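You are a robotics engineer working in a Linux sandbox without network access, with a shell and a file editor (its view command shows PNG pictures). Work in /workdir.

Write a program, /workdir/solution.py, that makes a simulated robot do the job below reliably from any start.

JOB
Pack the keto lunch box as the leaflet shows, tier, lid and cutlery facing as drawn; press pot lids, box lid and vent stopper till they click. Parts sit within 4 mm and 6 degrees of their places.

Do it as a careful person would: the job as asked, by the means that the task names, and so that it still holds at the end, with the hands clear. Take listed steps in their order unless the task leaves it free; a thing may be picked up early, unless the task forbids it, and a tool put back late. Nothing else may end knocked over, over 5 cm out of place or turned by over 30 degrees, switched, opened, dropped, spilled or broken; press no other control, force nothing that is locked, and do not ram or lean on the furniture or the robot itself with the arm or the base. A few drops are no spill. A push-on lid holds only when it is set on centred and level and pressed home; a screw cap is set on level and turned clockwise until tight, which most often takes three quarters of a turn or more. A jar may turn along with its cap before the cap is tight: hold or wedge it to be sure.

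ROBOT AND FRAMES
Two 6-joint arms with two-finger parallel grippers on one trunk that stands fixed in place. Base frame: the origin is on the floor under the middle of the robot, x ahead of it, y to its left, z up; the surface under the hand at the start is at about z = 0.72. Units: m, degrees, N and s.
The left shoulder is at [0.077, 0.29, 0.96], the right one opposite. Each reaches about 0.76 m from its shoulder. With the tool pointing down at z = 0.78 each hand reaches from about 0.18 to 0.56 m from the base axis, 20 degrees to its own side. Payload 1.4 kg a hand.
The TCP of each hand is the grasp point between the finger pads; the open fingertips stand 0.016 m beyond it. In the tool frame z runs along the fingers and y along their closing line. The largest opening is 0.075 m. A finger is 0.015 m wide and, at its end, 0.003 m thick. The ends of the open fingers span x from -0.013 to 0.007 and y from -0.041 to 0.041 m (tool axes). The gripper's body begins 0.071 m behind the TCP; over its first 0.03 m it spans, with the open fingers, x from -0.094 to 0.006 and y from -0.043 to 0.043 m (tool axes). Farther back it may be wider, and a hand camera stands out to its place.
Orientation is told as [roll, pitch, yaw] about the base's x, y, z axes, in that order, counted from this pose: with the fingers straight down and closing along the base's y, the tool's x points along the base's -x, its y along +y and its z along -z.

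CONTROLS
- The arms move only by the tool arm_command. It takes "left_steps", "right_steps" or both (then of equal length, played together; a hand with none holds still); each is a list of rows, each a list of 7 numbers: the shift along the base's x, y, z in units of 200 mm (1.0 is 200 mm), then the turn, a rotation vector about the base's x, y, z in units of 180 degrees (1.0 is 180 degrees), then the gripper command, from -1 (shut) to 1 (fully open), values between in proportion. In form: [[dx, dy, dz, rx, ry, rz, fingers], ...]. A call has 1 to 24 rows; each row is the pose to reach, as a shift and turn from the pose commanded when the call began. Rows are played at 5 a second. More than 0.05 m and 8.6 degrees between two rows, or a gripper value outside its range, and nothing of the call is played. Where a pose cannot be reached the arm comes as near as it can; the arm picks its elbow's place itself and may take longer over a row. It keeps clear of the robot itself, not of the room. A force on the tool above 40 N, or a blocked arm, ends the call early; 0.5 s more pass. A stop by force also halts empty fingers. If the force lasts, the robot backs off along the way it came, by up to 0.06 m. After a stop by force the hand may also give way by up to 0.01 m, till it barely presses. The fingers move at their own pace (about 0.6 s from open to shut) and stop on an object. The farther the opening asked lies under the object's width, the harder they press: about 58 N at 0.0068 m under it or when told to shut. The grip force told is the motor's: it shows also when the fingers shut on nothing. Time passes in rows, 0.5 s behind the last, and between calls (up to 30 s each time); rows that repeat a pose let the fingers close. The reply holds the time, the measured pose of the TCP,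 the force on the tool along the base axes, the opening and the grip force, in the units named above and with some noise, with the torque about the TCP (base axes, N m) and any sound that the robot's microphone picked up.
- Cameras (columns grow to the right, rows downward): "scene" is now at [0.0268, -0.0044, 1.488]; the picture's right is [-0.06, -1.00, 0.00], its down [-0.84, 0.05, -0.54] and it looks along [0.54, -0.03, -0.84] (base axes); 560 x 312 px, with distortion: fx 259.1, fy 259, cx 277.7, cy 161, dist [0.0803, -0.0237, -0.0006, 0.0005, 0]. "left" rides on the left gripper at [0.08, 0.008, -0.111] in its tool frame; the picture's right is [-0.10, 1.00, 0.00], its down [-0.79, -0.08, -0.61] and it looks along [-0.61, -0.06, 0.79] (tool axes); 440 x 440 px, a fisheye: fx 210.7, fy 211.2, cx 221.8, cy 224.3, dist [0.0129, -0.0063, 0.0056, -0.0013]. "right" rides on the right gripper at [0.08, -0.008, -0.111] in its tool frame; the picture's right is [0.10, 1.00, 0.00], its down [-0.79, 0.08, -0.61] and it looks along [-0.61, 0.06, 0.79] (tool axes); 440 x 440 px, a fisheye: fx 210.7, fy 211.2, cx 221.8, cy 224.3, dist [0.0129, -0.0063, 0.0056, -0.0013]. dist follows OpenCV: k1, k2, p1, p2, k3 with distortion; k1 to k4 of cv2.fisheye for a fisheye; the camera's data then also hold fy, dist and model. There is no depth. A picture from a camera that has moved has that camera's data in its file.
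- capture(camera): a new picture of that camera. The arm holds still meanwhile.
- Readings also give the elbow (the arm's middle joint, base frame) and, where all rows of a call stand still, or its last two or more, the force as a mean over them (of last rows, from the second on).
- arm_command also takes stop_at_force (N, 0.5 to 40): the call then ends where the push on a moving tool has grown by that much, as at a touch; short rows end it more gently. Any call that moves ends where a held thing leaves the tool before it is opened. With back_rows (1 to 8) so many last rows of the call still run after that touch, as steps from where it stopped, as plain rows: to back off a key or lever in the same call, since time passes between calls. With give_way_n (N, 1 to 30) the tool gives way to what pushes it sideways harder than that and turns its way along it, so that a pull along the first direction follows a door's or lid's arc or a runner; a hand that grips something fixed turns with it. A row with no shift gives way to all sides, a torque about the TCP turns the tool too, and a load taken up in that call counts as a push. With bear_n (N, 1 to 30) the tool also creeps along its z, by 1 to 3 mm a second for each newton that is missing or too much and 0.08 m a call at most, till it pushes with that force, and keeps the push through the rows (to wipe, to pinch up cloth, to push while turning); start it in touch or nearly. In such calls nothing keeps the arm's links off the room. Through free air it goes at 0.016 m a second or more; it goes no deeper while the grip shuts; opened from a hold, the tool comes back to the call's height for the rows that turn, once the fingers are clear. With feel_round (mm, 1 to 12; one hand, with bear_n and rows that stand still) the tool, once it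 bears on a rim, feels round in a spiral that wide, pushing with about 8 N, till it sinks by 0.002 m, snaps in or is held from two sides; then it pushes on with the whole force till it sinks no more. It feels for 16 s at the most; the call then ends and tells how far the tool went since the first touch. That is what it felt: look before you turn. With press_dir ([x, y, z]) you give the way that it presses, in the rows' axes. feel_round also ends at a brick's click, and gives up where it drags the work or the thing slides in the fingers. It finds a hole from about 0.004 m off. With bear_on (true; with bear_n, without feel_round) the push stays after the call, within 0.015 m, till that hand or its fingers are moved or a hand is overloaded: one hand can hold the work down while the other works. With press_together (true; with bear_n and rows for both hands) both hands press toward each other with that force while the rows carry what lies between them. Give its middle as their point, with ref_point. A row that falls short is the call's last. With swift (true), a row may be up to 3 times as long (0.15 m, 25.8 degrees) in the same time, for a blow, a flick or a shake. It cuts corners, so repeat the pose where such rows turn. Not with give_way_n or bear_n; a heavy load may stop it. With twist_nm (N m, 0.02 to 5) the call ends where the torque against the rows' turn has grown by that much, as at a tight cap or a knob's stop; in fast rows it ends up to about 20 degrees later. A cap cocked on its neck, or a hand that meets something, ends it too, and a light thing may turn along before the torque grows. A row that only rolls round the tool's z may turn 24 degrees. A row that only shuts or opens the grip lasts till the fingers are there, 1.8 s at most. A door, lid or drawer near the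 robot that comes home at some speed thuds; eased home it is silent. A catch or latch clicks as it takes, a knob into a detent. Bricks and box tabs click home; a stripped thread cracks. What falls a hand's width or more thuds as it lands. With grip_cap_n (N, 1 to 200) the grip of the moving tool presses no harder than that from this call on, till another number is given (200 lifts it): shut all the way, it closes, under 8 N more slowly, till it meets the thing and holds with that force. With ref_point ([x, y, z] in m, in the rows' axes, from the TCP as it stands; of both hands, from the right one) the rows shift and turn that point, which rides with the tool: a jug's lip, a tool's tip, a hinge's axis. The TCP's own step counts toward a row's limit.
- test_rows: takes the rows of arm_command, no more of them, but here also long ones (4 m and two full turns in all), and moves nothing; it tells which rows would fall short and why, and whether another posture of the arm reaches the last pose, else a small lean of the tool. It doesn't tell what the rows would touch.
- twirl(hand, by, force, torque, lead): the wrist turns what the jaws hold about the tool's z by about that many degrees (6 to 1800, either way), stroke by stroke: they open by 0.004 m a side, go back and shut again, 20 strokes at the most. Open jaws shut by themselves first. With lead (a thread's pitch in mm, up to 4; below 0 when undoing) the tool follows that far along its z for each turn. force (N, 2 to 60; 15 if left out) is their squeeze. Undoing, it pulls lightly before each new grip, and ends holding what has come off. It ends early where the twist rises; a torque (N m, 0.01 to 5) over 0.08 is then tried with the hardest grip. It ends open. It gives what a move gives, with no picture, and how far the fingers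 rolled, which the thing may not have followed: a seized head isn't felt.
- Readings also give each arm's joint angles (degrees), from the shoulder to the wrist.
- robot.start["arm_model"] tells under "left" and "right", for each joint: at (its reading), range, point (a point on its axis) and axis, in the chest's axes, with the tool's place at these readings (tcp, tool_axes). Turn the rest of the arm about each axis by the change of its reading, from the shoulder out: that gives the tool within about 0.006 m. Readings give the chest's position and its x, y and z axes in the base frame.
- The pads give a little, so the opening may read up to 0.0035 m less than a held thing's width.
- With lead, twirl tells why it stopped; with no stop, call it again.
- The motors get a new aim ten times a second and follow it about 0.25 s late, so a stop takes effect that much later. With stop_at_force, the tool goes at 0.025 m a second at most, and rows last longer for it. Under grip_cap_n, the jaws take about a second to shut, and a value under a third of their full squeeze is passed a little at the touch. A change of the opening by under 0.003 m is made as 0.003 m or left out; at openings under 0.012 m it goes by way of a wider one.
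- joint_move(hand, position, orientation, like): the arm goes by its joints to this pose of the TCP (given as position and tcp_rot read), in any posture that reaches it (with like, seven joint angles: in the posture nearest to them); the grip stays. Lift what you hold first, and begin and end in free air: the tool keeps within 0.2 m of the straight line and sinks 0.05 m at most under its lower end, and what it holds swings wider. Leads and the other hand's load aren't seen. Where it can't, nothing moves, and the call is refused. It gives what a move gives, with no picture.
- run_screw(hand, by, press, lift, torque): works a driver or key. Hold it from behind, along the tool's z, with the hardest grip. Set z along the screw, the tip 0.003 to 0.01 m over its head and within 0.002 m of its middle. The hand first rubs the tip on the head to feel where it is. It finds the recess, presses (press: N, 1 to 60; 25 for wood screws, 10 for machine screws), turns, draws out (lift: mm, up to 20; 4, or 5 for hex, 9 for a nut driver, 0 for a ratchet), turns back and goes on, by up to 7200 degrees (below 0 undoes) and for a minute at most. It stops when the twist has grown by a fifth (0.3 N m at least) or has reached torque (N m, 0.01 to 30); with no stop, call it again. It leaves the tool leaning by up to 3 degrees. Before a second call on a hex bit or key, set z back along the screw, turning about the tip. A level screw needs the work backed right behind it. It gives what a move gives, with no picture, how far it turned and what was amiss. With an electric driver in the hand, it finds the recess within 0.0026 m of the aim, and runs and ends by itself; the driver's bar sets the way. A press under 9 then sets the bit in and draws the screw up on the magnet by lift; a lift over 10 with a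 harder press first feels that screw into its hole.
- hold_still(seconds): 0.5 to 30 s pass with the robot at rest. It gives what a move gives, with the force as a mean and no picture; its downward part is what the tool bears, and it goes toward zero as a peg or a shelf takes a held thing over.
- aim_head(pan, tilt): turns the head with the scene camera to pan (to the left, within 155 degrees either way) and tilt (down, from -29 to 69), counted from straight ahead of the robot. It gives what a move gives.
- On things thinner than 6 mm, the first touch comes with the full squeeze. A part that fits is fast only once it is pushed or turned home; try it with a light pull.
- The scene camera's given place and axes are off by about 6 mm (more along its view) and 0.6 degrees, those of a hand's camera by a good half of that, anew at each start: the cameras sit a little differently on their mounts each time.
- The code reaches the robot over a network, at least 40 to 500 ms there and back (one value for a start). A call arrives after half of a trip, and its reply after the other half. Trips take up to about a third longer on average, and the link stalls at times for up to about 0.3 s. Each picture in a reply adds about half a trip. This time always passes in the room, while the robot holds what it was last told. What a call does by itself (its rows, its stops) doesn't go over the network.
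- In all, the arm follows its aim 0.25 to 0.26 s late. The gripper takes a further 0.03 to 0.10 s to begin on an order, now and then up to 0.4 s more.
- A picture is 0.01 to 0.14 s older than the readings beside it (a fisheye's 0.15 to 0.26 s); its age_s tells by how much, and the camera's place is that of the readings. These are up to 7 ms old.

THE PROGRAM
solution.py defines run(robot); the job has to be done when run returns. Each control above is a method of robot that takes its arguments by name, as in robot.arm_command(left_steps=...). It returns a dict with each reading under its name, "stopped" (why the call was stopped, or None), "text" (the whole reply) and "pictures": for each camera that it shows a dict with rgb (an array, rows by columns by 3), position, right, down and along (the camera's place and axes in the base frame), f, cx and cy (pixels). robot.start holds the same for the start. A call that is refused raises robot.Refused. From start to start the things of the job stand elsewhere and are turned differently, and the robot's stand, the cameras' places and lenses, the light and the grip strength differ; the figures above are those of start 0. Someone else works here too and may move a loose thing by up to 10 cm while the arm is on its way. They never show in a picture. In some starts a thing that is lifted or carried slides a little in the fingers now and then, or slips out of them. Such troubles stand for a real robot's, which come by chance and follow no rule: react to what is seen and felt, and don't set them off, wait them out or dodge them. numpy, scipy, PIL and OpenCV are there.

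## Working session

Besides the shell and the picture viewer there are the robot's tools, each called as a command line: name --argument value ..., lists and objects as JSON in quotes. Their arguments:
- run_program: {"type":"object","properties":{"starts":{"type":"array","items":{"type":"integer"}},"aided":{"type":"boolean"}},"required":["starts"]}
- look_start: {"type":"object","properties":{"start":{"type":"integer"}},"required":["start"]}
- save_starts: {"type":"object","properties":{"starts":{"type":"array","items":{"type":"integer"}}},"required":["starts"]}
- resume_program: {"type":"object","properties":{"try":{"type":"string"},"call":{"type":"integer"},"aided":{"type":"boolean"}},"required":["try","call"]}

Start 0 reads:
t: 0.0
left_position: [0.3069, 0.1281, 0.9519]
left_tcp_rot: [-0.6, 0.0, -0.3]
left_force: [-1.0, 1.3, -0.1]
left_ft_torque: [0.0, 0.02, 0.04]
left_gripper_width: 0.075
left_finger_force: 0.0
left_joint angles: [30.3, 14.4, 0.0, 94.8, 70.5, 89.4, 30.1]
left_elbow: [0.134, 0.257, 1.2159]
right_position: [0.3047, -0.5522, 0.9525]
right_tcp_rot: [-0.9, -0.2, -0.2]
right_force: [0.3, -0.2, -0.2]
right_ft_torque: [-0.02, -0.01, 0.01]
right_gripper_width: 0.075
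right_finger_force: 0.1
right_joint angles: [-41.0, 24.2, 0.0, 81.4, 73.7, 90.5, -40.7]
right_elbow: [0.157, -0.3842, 1.2009]
chest position: [-0.0001, 0.0001, 0.9599]
chest axes: [[1.0, 0.0, 0.0], [0.0, 1.0, 0.0], [0.0, 0.0, 1.0]]
head pan, tilt: [-3.4, 57.2]
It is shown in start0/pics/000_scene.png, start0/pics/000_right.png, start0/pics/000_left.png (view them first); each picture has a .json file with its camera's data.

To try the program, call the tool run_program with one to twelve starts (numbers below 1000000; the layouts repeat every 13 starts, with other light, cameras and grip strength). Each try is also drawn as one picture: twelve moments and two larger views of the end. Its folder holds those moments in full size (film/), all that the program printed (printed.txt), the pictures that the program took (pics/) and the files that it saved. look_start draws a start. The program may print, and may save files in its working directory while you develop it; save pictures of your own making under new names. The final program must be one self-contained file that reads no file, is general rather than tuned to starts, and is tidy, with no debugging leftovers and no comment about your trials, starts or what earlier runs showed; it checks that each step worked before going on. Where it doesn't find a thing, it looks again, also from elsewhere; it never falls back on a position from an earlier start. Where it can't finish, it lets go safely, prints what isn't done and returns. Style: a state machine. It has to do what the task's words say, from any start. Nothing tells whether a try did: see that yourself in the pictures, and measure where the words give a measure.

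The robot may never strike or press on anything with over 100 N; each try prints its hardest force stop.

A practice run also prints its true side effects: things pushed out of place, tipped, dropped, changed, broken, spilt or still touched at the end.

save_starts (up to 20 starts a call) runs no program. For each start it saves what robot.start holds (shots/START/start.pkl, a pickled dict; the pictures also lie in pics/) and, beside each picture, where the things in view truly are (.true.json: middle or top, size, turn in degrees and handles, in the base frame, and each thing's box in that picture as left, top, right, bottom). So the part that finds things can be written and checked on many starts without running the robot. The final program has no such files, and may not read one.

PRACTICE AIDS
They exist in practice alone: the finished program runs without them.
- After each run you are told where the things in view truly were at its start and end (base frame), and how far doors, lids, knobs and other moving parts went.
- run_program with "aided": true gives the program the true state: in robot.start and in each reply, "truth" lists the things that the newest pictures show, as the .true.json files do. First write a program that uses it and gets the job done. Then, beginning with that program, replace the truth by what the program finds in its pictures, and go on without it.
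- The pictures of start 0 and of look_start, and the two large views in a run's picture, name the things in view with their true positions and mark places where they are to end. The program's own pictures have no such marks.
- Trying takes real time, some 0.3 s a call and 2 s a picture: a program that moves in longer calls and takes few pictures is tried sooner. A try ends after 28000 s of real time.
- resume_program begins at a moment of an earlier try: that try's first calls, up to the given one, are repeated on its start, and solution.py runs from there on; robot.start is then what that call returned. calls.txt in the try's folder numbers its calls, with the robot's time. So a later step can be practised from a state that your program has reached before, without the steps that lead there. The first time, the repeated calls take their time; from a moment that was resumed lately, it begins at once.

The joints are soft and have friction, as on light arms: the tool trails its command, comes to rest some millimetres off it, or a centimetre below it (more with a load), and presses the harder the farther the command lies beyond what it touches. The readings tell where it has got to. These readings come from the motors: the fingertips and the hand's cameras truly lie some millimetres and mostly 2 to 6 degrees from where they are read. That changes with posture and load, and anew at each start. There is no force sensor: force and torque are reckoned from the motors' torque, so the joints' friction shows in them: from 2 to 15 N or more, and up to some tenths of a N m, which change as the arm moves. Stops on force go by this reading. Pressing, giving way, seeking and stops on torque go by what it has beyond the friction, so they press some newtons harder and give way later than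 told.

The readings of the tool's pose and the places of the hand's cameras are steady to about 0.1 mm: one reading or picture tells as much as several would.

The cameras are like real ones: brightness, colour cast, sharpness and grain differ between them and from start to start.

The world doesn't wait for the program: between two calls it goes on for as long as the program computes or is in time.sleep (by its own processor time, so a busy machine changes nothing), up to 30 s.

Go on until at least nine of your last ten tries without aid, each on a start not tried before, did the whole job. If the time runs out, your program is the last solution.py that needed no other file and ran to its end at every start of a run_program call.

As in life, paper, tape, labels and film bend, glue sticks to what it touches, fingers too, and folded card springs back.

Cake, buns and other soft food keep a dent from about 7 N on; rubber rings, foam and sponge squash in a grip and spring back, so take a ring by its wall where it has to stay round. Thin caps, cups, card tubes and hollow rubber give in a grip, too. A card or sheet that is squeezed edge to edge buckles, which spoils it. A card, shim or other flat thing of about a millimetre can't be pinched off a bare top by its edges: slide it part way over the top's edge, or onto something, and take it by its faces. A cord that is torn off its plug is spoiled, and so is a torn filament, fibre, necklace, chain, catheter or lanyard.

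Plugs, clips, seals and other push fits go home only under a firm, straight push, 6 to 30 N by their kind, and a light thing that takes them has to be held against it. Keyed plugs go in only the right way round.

```bash
cd /workdir; ls -laR . | head -50; nproc; free -g; python3 -c "import cv2, scipy, numpy; print(cv2.__version__, scipy.__version__, numpy.__version__)"; pip list 2>/dev/null
```

```text
.:
total 16
drwxr-xr-x  4 agent agent 4096 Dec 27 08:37 .
drwxr-xr-x 22 root  root  4096 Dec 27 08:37 ..
drwxr-xr-x  2 agent agent 4096 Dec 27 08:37 pics
drwxr-xr-x  3 agent agent 4096 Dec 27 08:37 start0

./pics:
total 8
drwxr-xr-x 2 agent agent 4096 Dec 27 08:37 .
drwxr-xr-x 4 agent agent 4096 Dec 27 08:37 ..

./start0:
total 12
drwxr-xr-x 3 agent agent 4096 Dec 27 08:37 .
drwxr-xr-x 4 agent agent 4096 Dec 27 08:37 ..
drwxr-xr-x 2 agent agent 4096 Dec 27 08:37 pics

./start0/pics:
total 812
drwxr-xr-x 2 agent agent   4096 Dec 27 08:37 .
drwxr-xr-x 3 agent agent   4096 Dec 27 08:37 ..
-rw-r--r-- 1 agent agent    271 Jan  1  1970 000_left.json
-rw-r--r-- 1 agent agent 255490 Jan  1  1970 000_left.png
-rw-r--r-- 1 agent agent    276 Jan  1  1970 000_right.json
-rw-r--r-- 1 agent agent 246488 Jan  1  1970 000_right.png
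-rw-r--r-- 1 agent agent    275 Jan  1  1970 000_scene.json
-rw-r--r-- 1 agent agent 300090 Jan  1  1970 000_scene.png
2
               total        used        free      shared  buff/cache   available
Mem:               3           0           3           0           0           3
Swap:              0           0           0
4.12.0 1.16.1 2.3.5
```

View /workdir/start0/pics/000_scene.png

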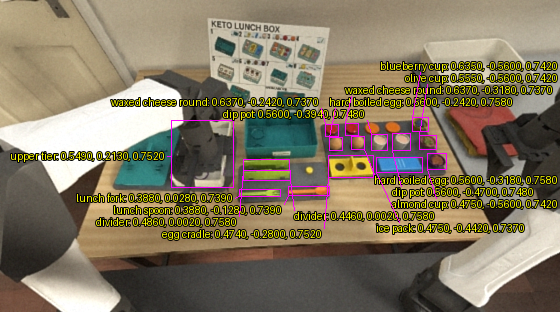

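View /workdir/start0/pics/000_right.png

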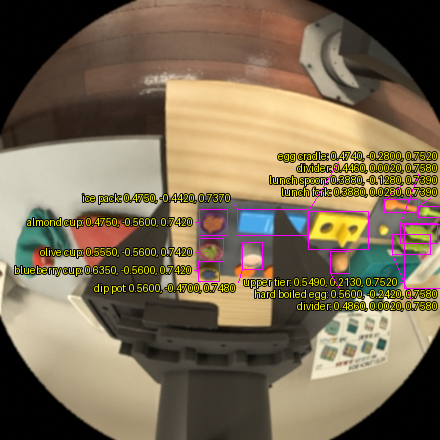

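View /workdir/start0/pics/000_left.png

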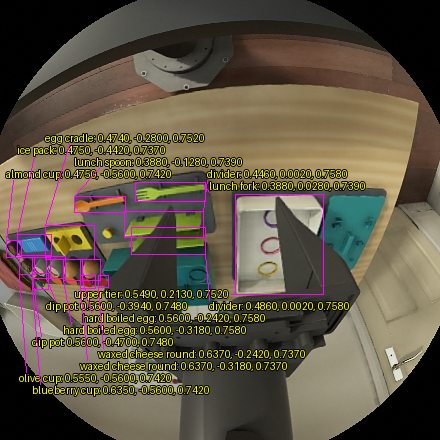

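save_starts --starts '[0,1,2,3,4,5,6,7,8,9,10,11,12]'

```text
shots/0: start.pkl, pics/000_scene.true.json, pics/000_right.true.json, pics/000_left.true.json
shots/1: start.pkl, pics/000_scene.true.json, pics/000_right.true.json, pics/000_left.true.json
shots/2: start.pkl, pics/000_scene.true.json, pics/000_right.true.json, pics/000_left.true.json
shots/3: start.pkl, pics/000_scene.true.json, pics/000_right.true.json, pics/000_left.true.json
shots/4: start.pkl, pics/000_scene.true.json, pics/000_right.true.json, pics/000_left.true.json
shots/5: start.pkl, pics/000_scene.true.json, pics/000_right.true.json, pics/000_left.true.json
shots/6: start.pkl, pics/000_scene.true.json, pics/000_right.true.json, pics/000_left.true.json
shots/7: start.pkl, pics/000_scene.true.json, pics/000_right.true.json, pics/000_left.true.json
shots/8: start.pkl, pics/000_scene.true.json, pics/000_right.true.json, pics/000_left.true.json
shots/9: start.pkl, pics/000_scene.true.json, pics/000_right.true.json, pics/000_left.true.json
shots/10: start.pkl, pics/000_scene.true.json, pics/000_right.true.json, pics/000_left.true.json
shots/11: start.pkl, pics/000_scene.true.json, pics/000_right.true.json, pics/000_left.true.json
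shots/12: start.pkl, pics/000_scene.true.json, pics/000_right.true.json, pics/000_left.true.json
```

```bash
cd /workdir; cat start0/pics/*.json; ls -R shots | head -40
```

```text
{"position": [0.2265, 0.1379, 1.0624], "right": [0.102, 0.9947, -0.0102], "down": [0.7865, -0.0744, 0.613], "along": [0.609, -0.0707, -0.79], "f": 210.7, "cx": 221.8, "cy": 224.3, "fy": 211.2, "dist": [0.0129, -0.0063, 0.0056, -0.0013], "model": "fisheye", "age_s": 0.17}{"position": [0.2234, -0.5581, 1.0636], "right": [-0.0936, 0.9955, -0.0147], "down": [0.7849, 0.0829, 0.6141], "along": [0.6125, 0.046, -0.7892], "f": 210.7, "cx": 221.8, "cy": 224.3, "fy": 211.2, "dist": [0.0129, -0.0063, 0.0056, -0.0013], "model": "fisheye", "age_s": 0.235}{"position": [0.0268, -0.0044, 1.488], "right": [-0.0591, -0.9983, 0.0], "down": [-0.8389, 0.0497, -0.542], "along": [0.541, -0.032, -0.8404], "f": 259.1, "cx": 277.7, "cy": 161.0, "fy": 259.0, "dist": [0.0803, -0.0237, -0.0006, 0.0005, 0], "model": "radial", "age_s": 0.049}shots:
0
1
10
11
12
2
3
4
5
6
7
8
9

shots/0:
pics
start.pkl

shots/0/pics:
000_left.json
000_left.png
000_left.true.json
000_right.json
000_right.png
000_right.true.json
000_scene.json
000_scene.png
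000_scene.true.json

shots/1:
pics
start.pkl

shots/1/pics:
000_left.json
000_left.png
000_left.true.json
000_right.json
000_right.png
```

```bash
cd /workdir; cat shots/0/pics/000_scene.true.json; echo; python3 -c "
import pickle
s=pickle.load(open('shots/0/start.pkl','rb'))
for k,v in s.items():
    if k=='pictures':
        for c,p in v.items(): print(c,{a:(b if a!='rgb' else b.shape) for a,b in p.items()})
    else: print(k,repr(v))
"
mkdir -p v; python3 -c "
import cv2
for s in [0]:
    im=cv2.imread(f'shots/{s}/pics/000_scene.png')
    cv2.imwrite('v/a.png',cv2.resize(im[:240,90:500],None,fx=4,fy=4,interpolation=cv2.INTER_CUBIC))
"
```

```text
{"time_s": 0.0, "things": [{"name": "upper tier", "centre": [0.549, 0.213, 0.752], "size": [0.246, 0.156, 0.048], "yaw": -5.0, "tilt": 0, "foot_top_z": [0.728, 0.776], "box": [171, 120, 233, 187]}, {"name": "dip pot", "centre": [0.56, -0.394, 0.748], "size": [0.044, 0.044, 0.04], "yaw": -90.0, "tilt": 0, "foot_top_z": [0.728, 0.768], "box": [371, 134, 387, 150]}, {"name": "hard boiled egg", "centre": [0.56, -0.242, 0.758], "size": [0.043, 0.043, 0.056], "yaw": -90.0, "tilt": 0, "foot_top_z": [0.73, 0.786], "box": [329, 137, 342, 150]}, {"name": "hard boiled egg", "centre": [0.56, -0.318, 0.758], "size": [0.043, 0.043, 0.056], "yaw": -90.0, "tilt": 0, "foot_top_z": [0.73, 0.786], "box": [351, 136, 364, 149]}, {"name": "dip pot", "centre": [0.56, -0.47, 0.748], "size": [0.044, 0.044, 0.04], "yaw": -90.0, "tilt": 0, "foot_top_z": [0.728, 0.768], "box": [392, 133, 410, 150]}, {"name": "waxed cheese round", "centre": [0.637, -0.242, 0.737], "size": [0.044, 0.044, 0.019], "yaw": -90.0, "tilt": 0, "foot_top_z": [0.728, 0.747], "box": [325, 124, 338, 136]}, {"name": "waxed cheese round", "centre": [0.637, -0.318, 0.737], "size": [0.044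, 0.044, 0.019], "yaw": -90.0, "tilt": 0, "foot_top_z": [0.728, 0.747], "box": [345, 123, 358, 135]}, {"name": "almond cup", "centre": [0.475, -0.56, 0.742], "size": [0.052, 0.052, 0.028], "yaw": -90.0, "tilt": 0, "foot_top_z": [0.728, 0.756], "box": [427, 153, 446, 169]}, {"name": "lunch fork", "centre": [0.388, 0.028, 0.739], "size": [0.13, 0.024, 0.008], "yaw": -90.0, "tilt": 0, "foot_top_z": [0.735, 0.743], "box": [239, 189, 280, 196]}, {"name": "lunch spoon", "centre": [0.388, -0.128, 0.739], "size": [0.13, 0.029, 0.008], "yaw": -90.0, "tilt": 0, "foot_top_z": [0.735, 0.743], "box": [288, 186, 329, 195]}, {"name": "divider", "centre": [0.446, 0.002, 0.758], "size": [0.148, 0.003, 0.06], "yaw": -90.0, "tilt": 3, "foot_top_z": [0.728, 0.788], "box": [243, 170, 290, 180]}, {"name": "divider", "centre": [0.486, 0.002, 0.758], "size": [0.148, 0.003, 0.06], "yaw": -90.0, "tilt": 3, "foot_top_z": [0.728, 0.788], "box": [243, 159, 289, 170]}, {"name": "ice pack", "centre": [0.475, -0.442, 0.737], "size": [0.05, 0.135, 0.018], "yaw": 0.0, "tilt": 0, "foot_top_z": [0.728, 0.746], "box": [376, 157, 422, 172]}, {"name": "egg cradle", "centre": [0.474, -0.28, 0.752], "size": [0.066, 0.136, 0.048], "yaw": 0.0, "tilt": 0, "foot_top_z": [0.728, 0.776], "box": [328, 155, 373, 177]}, {"name": "olive cup", "centre": [0.555, -0.56, 0.742], "size": [0.052, 0.052, 0.028], "yaw": -90.0, "tilt": 0, "foot_top_z": [0.728, 0.756], "box": [419, 135, 436, 149]}, {"name": "blueberry cup", "centre": [0.635, -0.56, 0.742], "size": [0.052, 0.052, 0.028], "yaw": -90.0, "tilt": 0, "foot_top_z": [0.728, 0.756], "box": [412, 117, 428, 131]}]}
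stopped None
text 't: 0.0\nleft_position: [0.3069, 0.1281, 0.9519]\nleft_tcp_rot: [-0.6, 0.0, -0.3]\nleft_force: [-1.0, 1.3, -0.1]\nleft_ft_torque: [0.0, 0.02, 0.04]\nleft_gripper_width: 0.075\nleft_finger_force: 0.0\nleft_joint angles: [30.3, 14.4, 0.0, 94.8, 70.5, 89.4, 30.1]\nleft_elbow: [0.134, 0.257, 1.2159]\nright_position: [0.3047, -0.5522, 0.9525]\nright_tcp_rot: [-0.9, -0.2, -0.2]\nright_force: [0.3, -0.2, -0.2]\nright_ft_torque: [-0.02, -0.01, 0.01]\nright_gripper_width: 0.075\nright_finger_force: 0.1\nright_joint angles: [-41.0, 24.2, 0.0, 81.4, 73.7, 90.5, -40.7]\nright_elbow: [0.157, -0.3842, 1.2009]\nchest position: [-0.0001, 0.0001, 0.9599]\nchest axes: [[1.0, 0.0, 0.0], [0.0, 1.0, 0.0], [0.0, 0.0, 1.0]]\nhead pan, tilt: [-3.4, 57.2]'
t 0.0
left_position [0.3069, 0.1281, 0.9519]
left_tcp_rot [-0.6, 0.0, -0.3]
left_force [-1.0, 1.3, -0.1]
left_ft_torque [0.0, 0.02, 0.04]
left_gripper_width 0.075
left_finger_force 0.0
left_joint angles [30.3, 14.4, 0.0, 94.8, 70.5, 89.4, 30.1]
left_elbow [0.134, 0.257, 1.2159]
right_position [0.3047, -0.5522, 0.9525]
right_tcp_rot [-0.9, -0.2, -0.2]
right_force [0.3, -0.2, -0.2]
right_ft_torque [-0.02, -0.01, 0.01]
right_gripper_width 0.075
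right_finger_force 0.1
right_joint angles [-41.0, 24.2, 0.0, 81.4, 73.7, 90.5, -40.7]
right_elbow [0.157, -0.3842, 1.2009]
chest position [-0.0001, 0.0001, 0.9599]
chest axes [[1.0, 0.0, 0.0], [0.0, 1.0, 0.0], [0.0, 0.0, 1.0]]
head pan, tilt [-3.4, 57.2]
scene {'position': array([ 0.0268, -0.0044,  1.488 ]), 'right': array([-0.0591, -0.9983,  0.    ]), 'down': array([-0.8389,  0.0497, -0.542 ]), 'along': array([ 0.541 , -0.032 , -0.8404]), 'f': 259.1, 'cx': 277.7, 'cy': 161.0, 'fy': 259.0, 'dist': array([ 0.0803, -0.0237, -0.0006,  0.0005,  0.    ]), 'model': 'radial', 'age_s': 0.049, 'rgb': (312, 560, 3)}
right {'position': array([ 0.2234, -0.5581,  1.0636]), 'right': array([-0.0936,  0.9955, -0.0147]), 'down': array([0.7849, 0.0829, 0.6141]), 'along': array([ 0.6125,  0.046 , -0.7892]), 'f': 210.7, 'cx': 221.8, 'cy': 224.3, 'fy': 211.2, 'dist': array([ 0.0129, -0.0063,  0.0056, -0.0013]), 'model': 'fisheye', 'age_s': 0.235, 'rgb': (440, 440, 3)}
left {'position': array([0.2265, 0.1379, 1.0624]), 'right': array([ 0.102 ,  0.9947, -0.0102]), 'down': array([ 0.7865, -0.0744,  0.613 ]), 'along': array([ 0.609 , -0.0707, -0.79  ]), 'f': 210.7, 'cx': 221.8, 'cy': 224.3, 'fy': 211.2, 'dist': array([ 0.0129, -0.0063,  0.0056, -0.0013]), 'model': 'fisheye', 'age_s': 0.17, 'rgb': (440, 440, 3)}
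arm_model {'left': {'at': [30.34, 14.38, 0.0, 94.77, 70.52, 89.44, 30.07], 'range': [[-148.0, 173.0], [-88.0, 118.0], [0.0, 0.0], [2.0, 175.0], [-88.0, 88.0], [2.0, 178.0], [-118.0, 118.0]], 'point': [[0.06, 0.3, -0.0409], [0.0772, 0.2899, 0.0], [0.0772, 0.2899, 0.0], [0.1338, 0.2568, 0.2557], [0.3505, 0.1299, 0.2321], [0.385, 0.1098, 0.1583], [0.3509, 0.1293, 0.1228]], 'axis': [[0.0, 0.0, -1.0], [0.5051, 0.863, 0.0], [0.0, 0.0, 0.0], [0.5051, 0.863, 0.0], [0.5051, 0.863, 0.0], [0.863, -0.5051, 0.0057], [-0.0001, 0.0113, 0.9999]], 'slides': [False, False, False, False, False, False, False], 'tcp': [0.3069, 0.1281, -0.0082], 'tool_axes': [[-1.0, 0.0047, -0.0001], [0.0047, 0.9999, -0.0113], [0.0001, -0.0113, -0.9999]]}, 'right': {'at': [-40.95, 24.17, 0.0, 81.37, 73.73, 90.51, -40.73], 'range': [[-148.0, 173.0], [-88.0, 118.0], [0.0, 0.0], [2.0, 175.0], [-88.0, 88.0], [2.0, 178.0], [-118.0, 118.0]], 'point': [[0.06, -0.3, -0.0409], [0.0751, -0.3131, 0.0], [0.0751, -0.3131, 0.0], [0.1568, -0.3839, 0.2409], [0.3472, -0.5492, 0.233], [0.3777, -0.5757, 0.1595], [0.348, -0.5504, 0.1237]], 'axis': [[0.0, 0.0, 1.0], [0.6554, 0.7552, 0.0], [0.0, 0.0, 0.0], [0.6554, 0.7552, 0.0], [0.6554, 0.7552, 0.0], [-0.7552, 0.6554, -0.0127], [0.0038, -0.015, -0.9999]], 'slides': [False, False, False, False, False, False, False], 'tcp': [0.3045, -0.5522, -0.0074], 'tool_axes': [[-1.0, 0.0039, -0.0038], [0.004, 0.9999, -0.015], [0.0038, -0.015, -0.9999]]}}
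```

View /workdir/v/a.png

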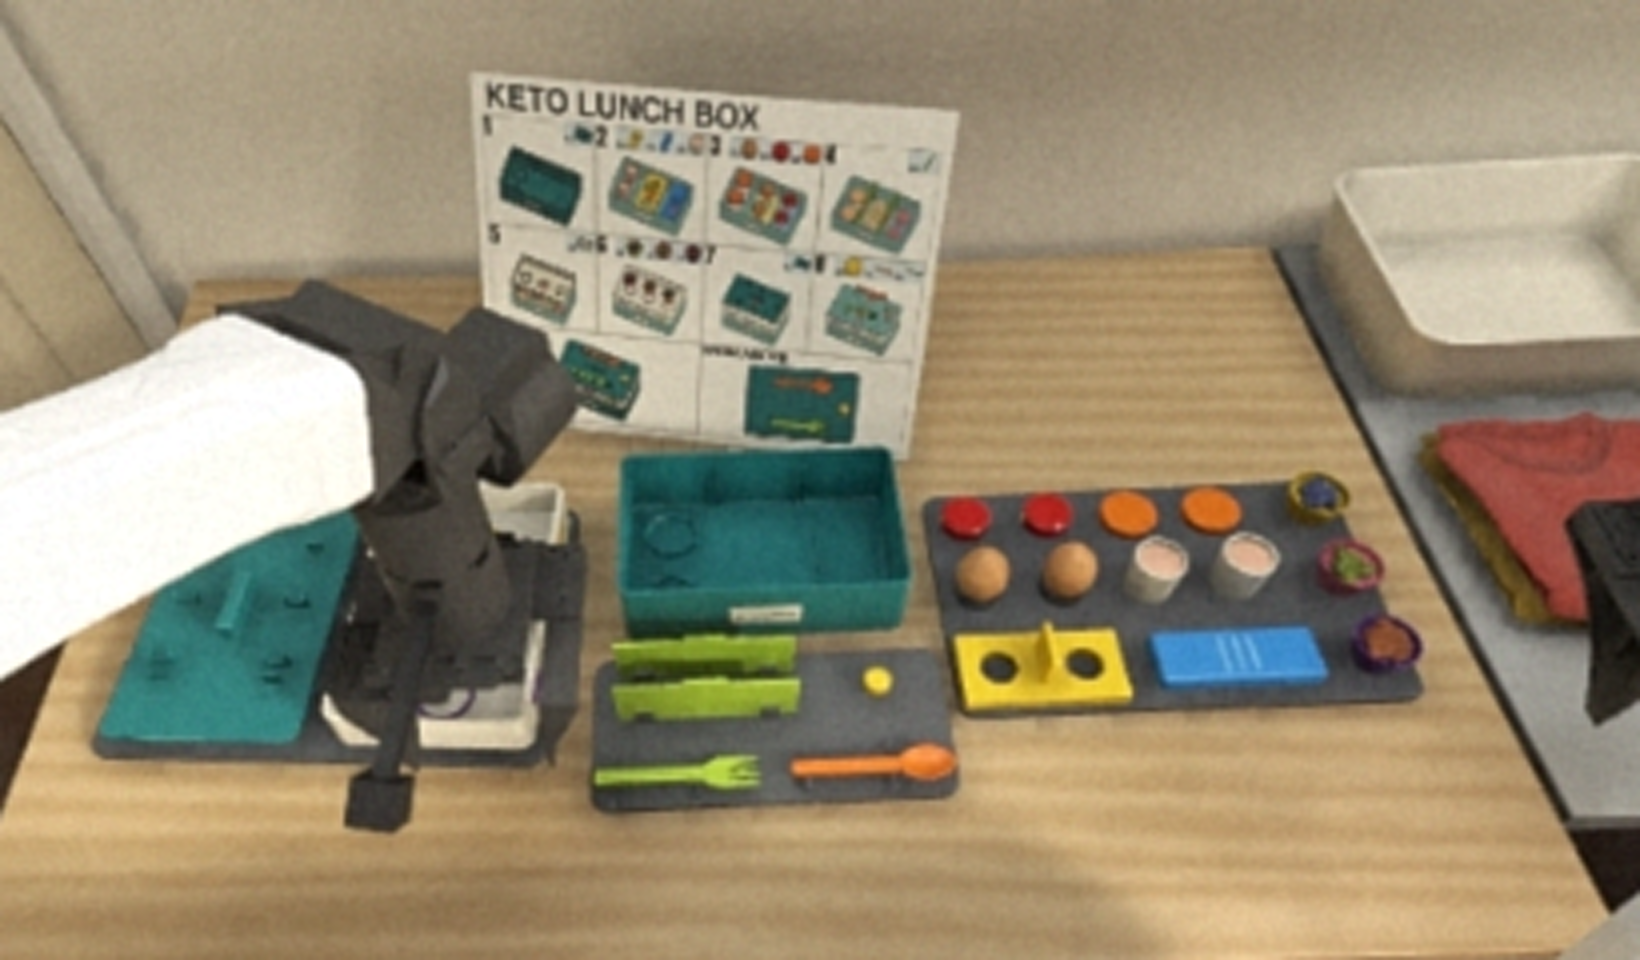

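```bash
cd /workdir; python3 -c "
import cv2,numpy as np
ims=[cv2.imread(f'shots/{s}/pics/000_scene.png') for s in range(13)]
for k,grp in enumerate([range(1,7),range(7,13)]):
    g=[cv2.resize(ims[s][:250,40:520],None,fx=2,fy=2,interpolation=cv2.INTER_CUBIC) for s in grp]
    cv2.imwrite(f'v/g{k}.png',np.vstack([np.hstack(g[i:i+2]) for i in range(0,6,2)]))
"
python3 -c "
import json
for s in range(13):
    seen={}
    for c in ['scene','left','right']:
        for t in json.load(open(f'shots/{s}/pics/000_{c}.true.json'))['things']:
            seen[(t['name'],tuple(t['centre']))]=t
    print(s, '; '.join(f\"{k[0]} {k[1][0]:.3f},{k[1][1]:.3f},{k[1][2]:.3f} y{t['yaw']:.0f}\" for k,t in sorted(seen.items())))
"
```

```text
0 almond cup 0.475,-0.560,0.742 y-90; blueberry cup 0.635,-0.560,0.742 y-90; dip pot 0.560,-0.470,0.748 y-90; dip pot 0.560,-0.394,0.748 y-90; divider 0.446,0.002,0.758 y-90; divider 0.486,0.002,0.758 y-90; egg cradle 0.474,-0.280,0.752 y0; hard boiled egg 0.560,-0.318,0.758 y-90; hard boiled egg 0.560,-0.242,0.758 y-90; ice pack 0.475,-0.442,0.737 y0; lunch fork 0.388,0.028,0.739 y-90; lunch spoon 0.388,-0.128,0.739 y-90; olive cup 0.555,-0.560,0.742 y-90; upper tier 0.549,0.213,0.752 y-5; waxed cheese round 0.637,-0.318,0.737 y-90; waxed cheese round 0.637,-0.242,0.737 y-90
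1 almond cup 0.475,-0.560,0.742 y-90; blueberry cup 0.635,-0.560,0.742 y-90; dip pot 0.560,-0.470,0.748 y-90; dip pot 0.560,-0.394,0.748 y-90; divider 0.446,0.002,0.758 y-90; divider 0.486,0.002,0.758 y-90; egg cradle 0.474,-0.280,0.752 y0; hard boiled egg 0.560,-0.318,0.758 y-90; hard boiled egg 0.560,-0.242,0.758 y-90; ice pack 0.475,-0.442,0.737 y0; lunch fork 0.388,0.028,0.739 y-90; lunch spoon 0.388,-0.128,0.739 y-90; olive cup 0.555,-0.560,0.742 y-90; upper tier 0.566,0.215,0.752 y-9; waxed cheese round 0.637,-0.318,0.737 y-90; waxed cheese round 0.637,-0.242,0.737 y-90
2 almond cup 0.475,-0.560,0.742 y-90; blueberry cup 0.635,-0.560,0.742 y-90; dip pot 0.560,-0.470,0.748 y-90; dip pot 0.560,-0.394,0.748 y-90; divider 0.446,0.003,0.758 y-90; divider 0.486,0.003,0.758 y-90; egg cradle 0.474,-0.280,0.752 y0; hard boiled egg 0.560,-0.318,0.758 y-90; hard boiled egg 0.560,-0.242,0.758 y-90; ice pack 0.475,-0.442,0.737 y0; lunch fork 0.388,0.028,0.739 y-90; lunch spoon 0.388,-0.128,0.739 y-90; olive cup 0.555,-0.560,0.742 y-90; upper tier 0.575,0.214,0.752 y6; waxed cheese round 0.637,-0.318,0.737 y-90; waxed cheese round 0.637,-0.242,0.737 y-90
3 almond cup 0.475,-0.560,0.742 y-90; blueberry cup 0.635,-0.560,0.742 y-90; dip pot 0.560,-0.470,0.748 y-90; dip pot 0.560,-0.394,0.748 y-90; divider 0.446,0.002,0.758 y-90; divider 0.486,0.002,0.758 y-90; egg cradle 0.474,-0.280,0.752 y0; hard boiled egg 0.560,-0.318,0.758 y-90; hard boiled egg 0.560,-0.242,0.758 y-90; ice pack 0.475,-0.442,0.737 y0; lunch fork 0.388,0.028,0.739 y-90; lunch spoon 0.388,-0.128,0.739 y-90; olive cup 0.555,-0.560,0.742 y-90; upper tier 0.549,0.196,0.752 y-1; waxed cheese round 0.637,-0.318,0.737 y-90; waxed cheese round 0.637,-0.242,0.737 y-90
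4 almond cup 0.465,-0.563,0.742 y-90; blueberry cup 0.625,-0.563,0.742 y-90; dip pot 0.551,-0.473,0.748 y-90; dip pot 0.551,-0.397,0.748 y-90; divider 0.446,0.002,0.758 y-90; divider 0.486,0.002,0.758 y-90; egg cradle 0.465,-0.283,0.752 y0; hard boiled egg 0.551,-0.321,0.758 y-90; hard boiled egg 0.551,-0.245,0.758 y-90; ice pack 0.466,-0.445,0.737 y0; lunch fork 0.388,0.028,0.739 y-90; lunch spoon 0.388,-0.128,0.739 y-90; olive cup 0.545,-0.563,0.742 y-90; upper tier 0.543,0.211,0.752 y-5; waxed cheese round 0.628,-0.321,0.737 y-90; waxed cheese round 0.628,-0.245,0.737 y-90
5 almond cup 0.475,-0.560,0.742 y-90; blueberry cup 0.635,-0.560,0.742 y-90; dip pot 0.560,-0.470,0.748 y-90; dip pot 0.560,-0.394,0.748 y-90; divider 0.446,0.002,0.758 y-90; divider 0.486,0.002,0.758 y-90; egg cradle 0.474,-0.280,0.752 y0; hard boiled egg 0.560,-0.318,0.758 y-90; hard boiled egg 0.560,-0.242,0.758 y-90; ice pack 0.475,-0.442,0.737 y0; lunch fork 0.388,0.028,0.739 y-90; lunch spoon 0.388,-0.128,0.739 y-90; olive cup 0.555,-0.560,0.742 y-90; upper tier 0.579,0.209,0.752 y4; waxed cheese round 0.637,-0.318,0.737 y-90; waxed cheese round 0.637,-0.242,0.737 y-90
6 almond cup 0.463,-0.563,0.742 y-91; blueberry cup 0.623,-0.567,0.742 y-91; dip pot 0.551,-0.475,0.748 y-91; dip pot 0.552,-0.399,0.748 y-91; divider 0.446,0.002,0.758 y-90; divider 0.486,0.002,0.758 y-90; egg cradle 0.469,-0.283,0.752 y-1; hard boiled egg 0.554,-0.323,0.758 y-91; hard boiled egg 0.556,-0.247,0.758 y-91; ice pack 0.466,-0.445,0.737 y-1; lunch fork 0.388,0.028,0.739 y-90; lunch spoon 0.388,-0.128,0.739 y-90; olive cup 0.543,-0.565,0.742 y-91; upper tier 0.520,0.214,0.752 y-7; waxed cheese round 0.631,-0.325,0.737 y-91; waxed cheese round 0.633,-0.249,0.737 y-91
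7 almond cup 0.475,-0.560,0.742 y-90; blueberry cup 0.635,-0.560,0.742 y-90; dip pot 0.560,-0.470,0.748 y-90; dip pot 0.560,-0.394,0.748 y-90; divider 0.446,0.003,0.758 y-90; divider 0.486,0.003,0.758 y-90; egg cradle 0.474,-0.280,0.752 y0; hard boiled egg 0.560,-0.318,0.758 y-90; hard boiled egg 0.560,-0.242,0.758 y-90; ice pack 0.475,-0.442,0.737 y0; lunch fork 0.388,0.028,0.739 y-90; lunch spoon 0.388,-0.128,0.739 y-90; olive cup 0.555,-0.560,0.742 y-90; upper tier 0.579,0.209,0.752 y-2; waxed cheese round 0.637,-0.318,0.737 y-90; waxed cheese round 0.637,-0.242,0.737 y-90
8 almond cup 0.452,-0.572,0.742 y-87; blueberry cup 0.612,-0.562,0.742 y-87; dip pot 0.527,-0.401,0.748 y-87; dip pot 0.532,-0.477,0.748 y-87; divider 0.446,0.002,0.758 y-90; divider 0.486,0.002,0.758 y-90; egg cradle 0.434,-0.293,0.752 y3; hard boiled egg 0.518,-0.250,0.758 y-87; hard boiled egg 0.522,-0.325,0.758 y-87; ice pack 0.445,-0.454,0.737 y3; lunch fork 0.388,0.028,0.739 y-90; lunch spoon 0.388,-0.128,0.739 y-90; olive cup 0.532,-0.567,0.742 y-87; upper tier 0.540,0.200,0.752 y-1; waxed cheese round 0.595,-0.245,0.737 y-87; waxed cheese round 0.599,-0.321,0.737 y-87
9 almond cup 0.458,-0.568,0.742 y-90; blueberry cup 0.618,-0.569,0.742 y-90; dip pot 0.543,-0.478,0.748 y-90; dip pot 0.543,-0.402,0.748 y-90; divider 0.446,0.002,0.758 y-90; divider 0.486,0.002,0.758 y-90; egg cradle 0.457,-0.288,0.752 y0; hard boiled egg 0.543,-0.326,0.758 y-90; hard boiled egg 0.544,-0.250,0.758 y-90; ice pack 0.458,-0.450,0.737 y0; lunch fork 0.388,0.028,0.739 y-90; lunch spoon 0.388,-0.128,0.739 y-90; olive cup 0.538,-0.568,0.742 y-90; upper tier 0.560,0.199,0.752 y1; waxed cheese round 0.620,-0.327,0.737 y-90; waxed cheese round 0.621,-0.251,0.737 y-90
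10 almond cup 0.475,-0.560,0.742 y-90; blueberry cup 0.635,-0.560,0.742 y-90; dip pot 0.560,-0.470,0.748 y-90; dip pot 0.560,-0.394,0.748 y-90; divider 0.446,0.002,0.758 y-90; divider 0.486,0.002,0.758 y-90; egg cradle 0.474,-0.280,0.752 y0; hard boiled egg 0.560,-0.318,0.758 y-90; hard boiled egg 0.560,-0.242,0.758 y-90; ice pack 0.475,-0.442,0.737 y0; lunch fork 0.388,0.028,0.739 y-90; lunch spoon 0.388,-0.128,0.739 y-90; olive cup 0.555,-0.560,0.742 y-90; upper tier 0.539,0.214,0.752 y5; waxed cheese round 0.637,-0.318,0.737 y-90; waxed cheese round 0.637,-0.242,0.737 y-90
11 almond cup 0.475,-0.560,0.742 y-90; blueberry cup 0.635,-0.560,0.742 y-90; dip pot 0.560,-0.470,0.748 y-90; dip pot 0.560,-0.394,0.748 y-90; divider 0.446,0.002,0.758 y-90; divider 0.486,0.002,0.758 y-90; egg cradle 0.474,-0.280,0.752 y0; hard boiled egg 0.560,-0.318,0.758 y-90; hard boiled egg 0.560,-0.242,0.758 y-90; ice pack 0.475,-0.442,0.737 y0; lunch fork 0.388,0.028,0.739 y-90; lunch spoon 0.388,-0.128,0.739 y-90; olive cup 0.555,-0.560,0.742 y-90; upper tier 0.562,0.210,0.752 y-2; waxed cheese round 0.637,-0.318,0.737 y-90; waxed cheese round 0.637,-0.242,0.737 y-90
12 almond cup 0.478,-0.565,0.742 y-91; blueberry cup 0.638,-0.568,0.742 y-91; dip pot 0.564,-0.477,0.748 y-91; dip pot 0.566,-0.401,0.748 y-91; divider 0.446,0.002,0.758 y-90; divider 0.486,0.002,0.758 y-90; egg cradle 0.482,-0.285,0.752 y-1; hard boiled egg 0.567,-0.325,0.758 y-91; hard boiled egg 0.569,-0.249,0.758 y-91; ice pack 0.480,-0.447,0.737 y-1; lunch fork 0.388,0.028,0.739 y-90; lunch spoon 0.388,-0.128,0.739 y-90; olive cup 0.558,-0.567,0.742 y-91; upper tier 0.550,0.204,0.752 y-1; waxed cheese round 0.644,-0.327,0.737 y-91; waxed cheese round 0.646,-0.251,0.737 y-91
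```

View /workdir/v/g0.png

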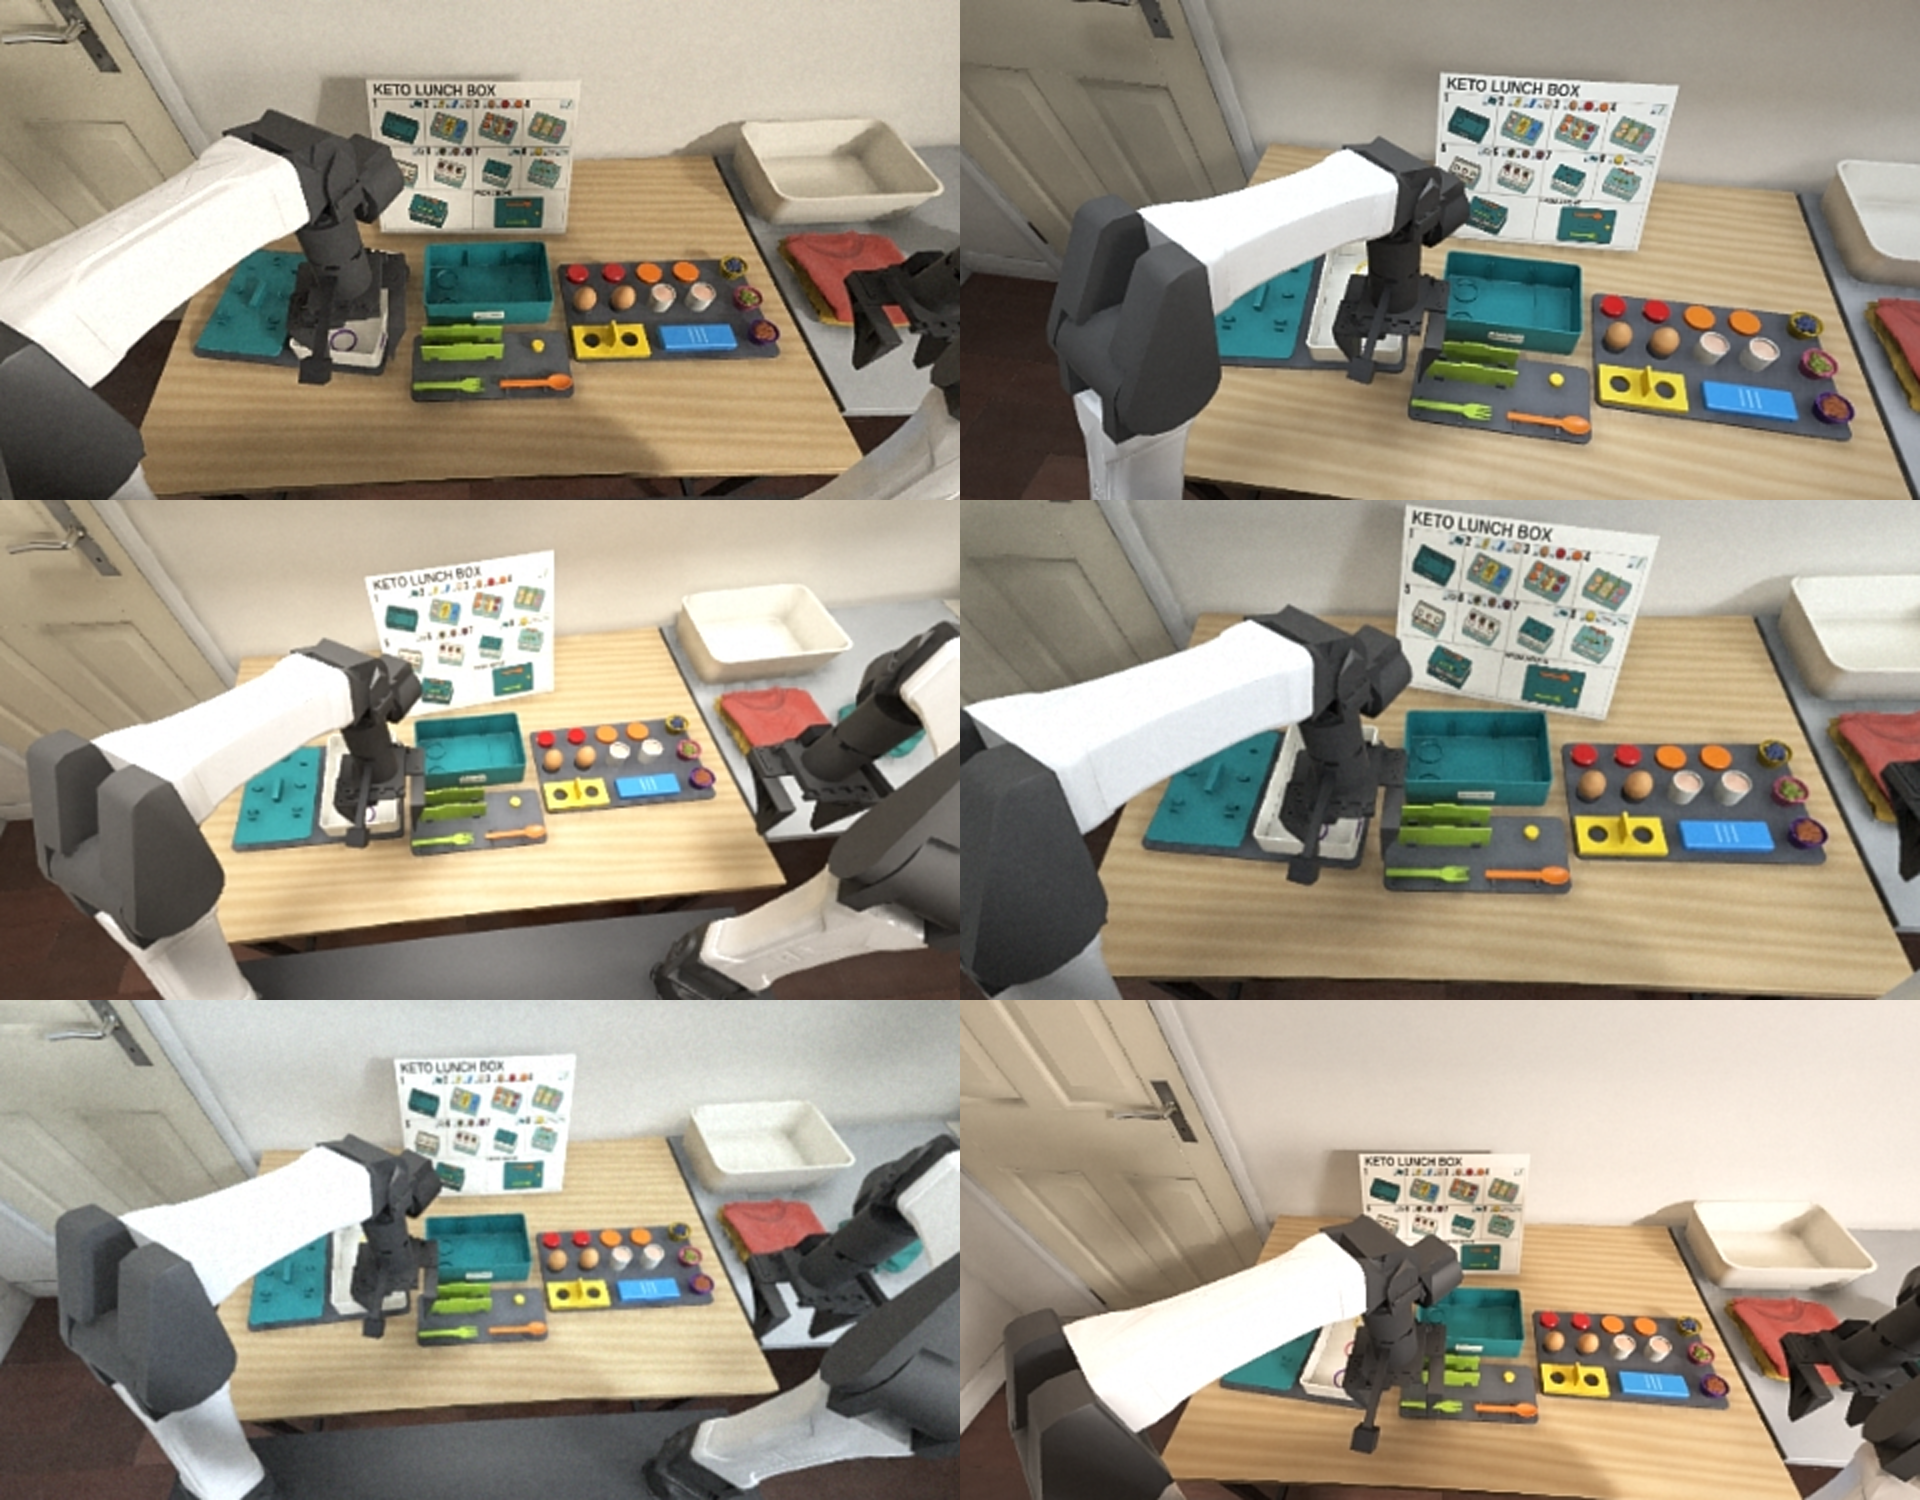

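View /workdir/v/g1.png

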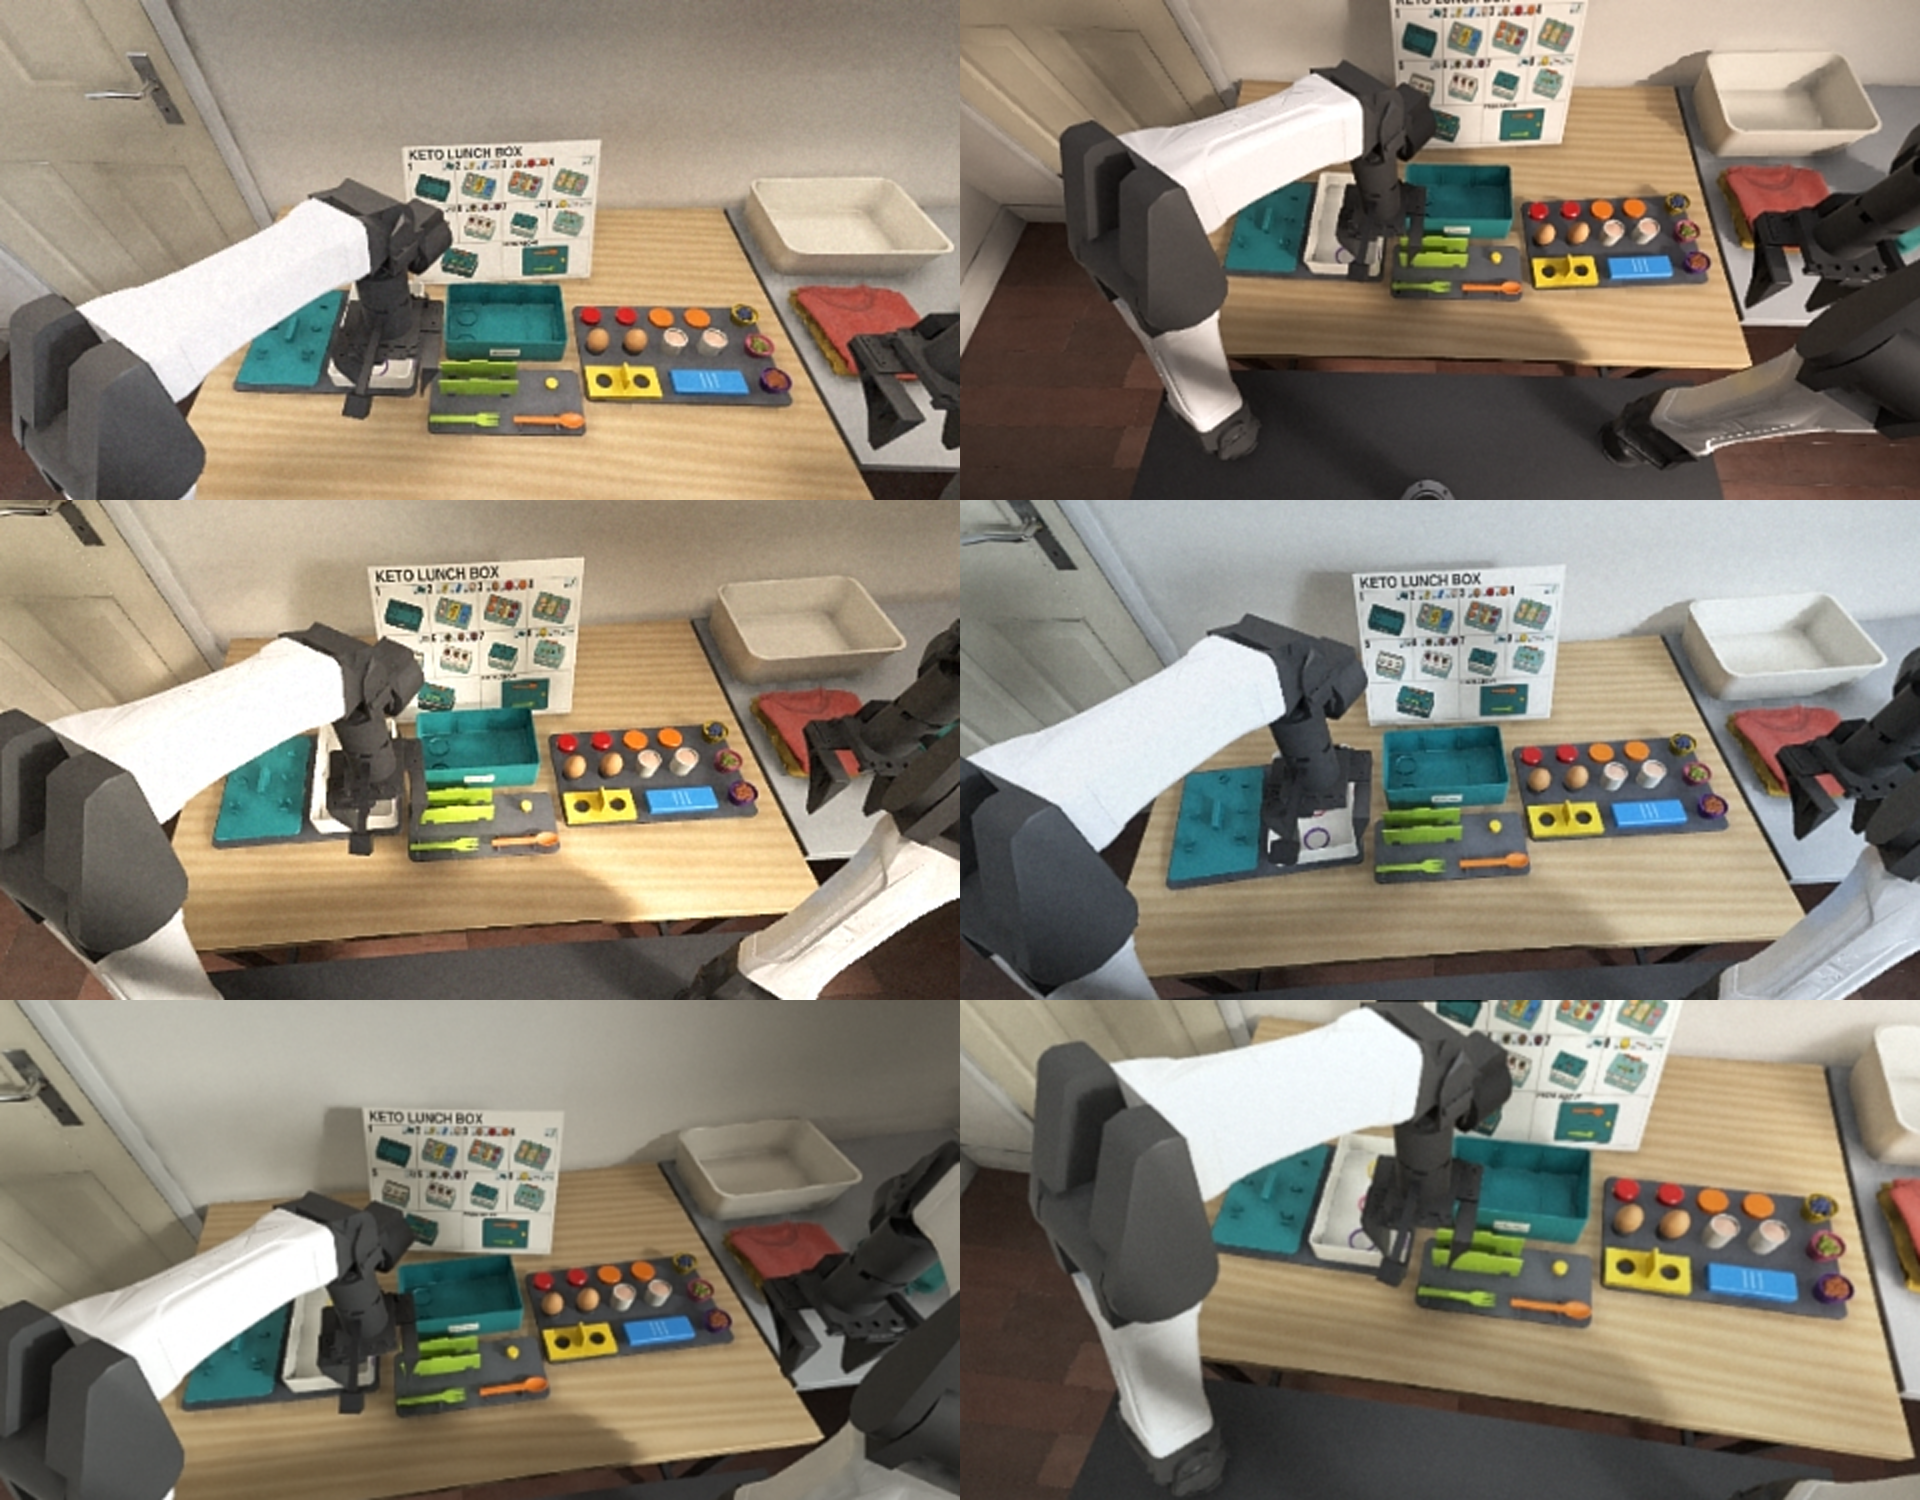

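look_start --start 0

```text
t: 0.0
left_position: [0.3069, 0.1281, 0.9519]
left_tcp_rot: [-0.6, 0.0, -0.3]
left_force: [-1.0, 1.3, -0.1]
left_ft_torque: [0.0, 0.02, 0.04]
left_gripper_width: 0.075
left_finger_force: 0.0
left_joint angles: [30.3, 14.4, 0.0, 94.8, 70.5, 89.4, 30.1]
left_elbow: [0.134, 0.257, 1.2159]
right_position: [0.3047, -0.5522, 0.9525]
right_tcp_rot: [-0.9, -0.2, -0.2]
right_force: [0.3, -0.2, -0.2]
right_ft_torque: [-0.02, -0.01, 0.01]
right_gripper_width: 0.075
right_finger_force: 0.1
right_joint angles: [-41.0, 24.2, 0.0, 81.4, 73.7, 90.5, -40.7]
right_elbow: [0.157, -0.3842, 1.2009]
chest position: [-0.0001, 0.0001, 0.9599]
chest axes: [[1.0, 0.0, 0.0], [0.0, 1.0, 0.0], [0.0, 0.0, 1.0]]
head pan, tilt: [-3.4, 57.2]
pictures: runs/002_start0/pics/000_scene.png, runs/002_start0/pics/000_right.png, runs/002_start0/pics/000_left.png
```

```bash
cd /workdir; python3 -c "
import cv2,numpy as np
a=cv2.imread('shots/0/pics/000_left.png');b=cv2.imread('shots/0/pics/000_right.png')
cv2.imwrite('v/a.png',cv2.resize(np.hstack([a,b]),None,fx=2,fy=2,interpolation=cv2.INTER_CUBIC))
"
```

```text
(no output)
```

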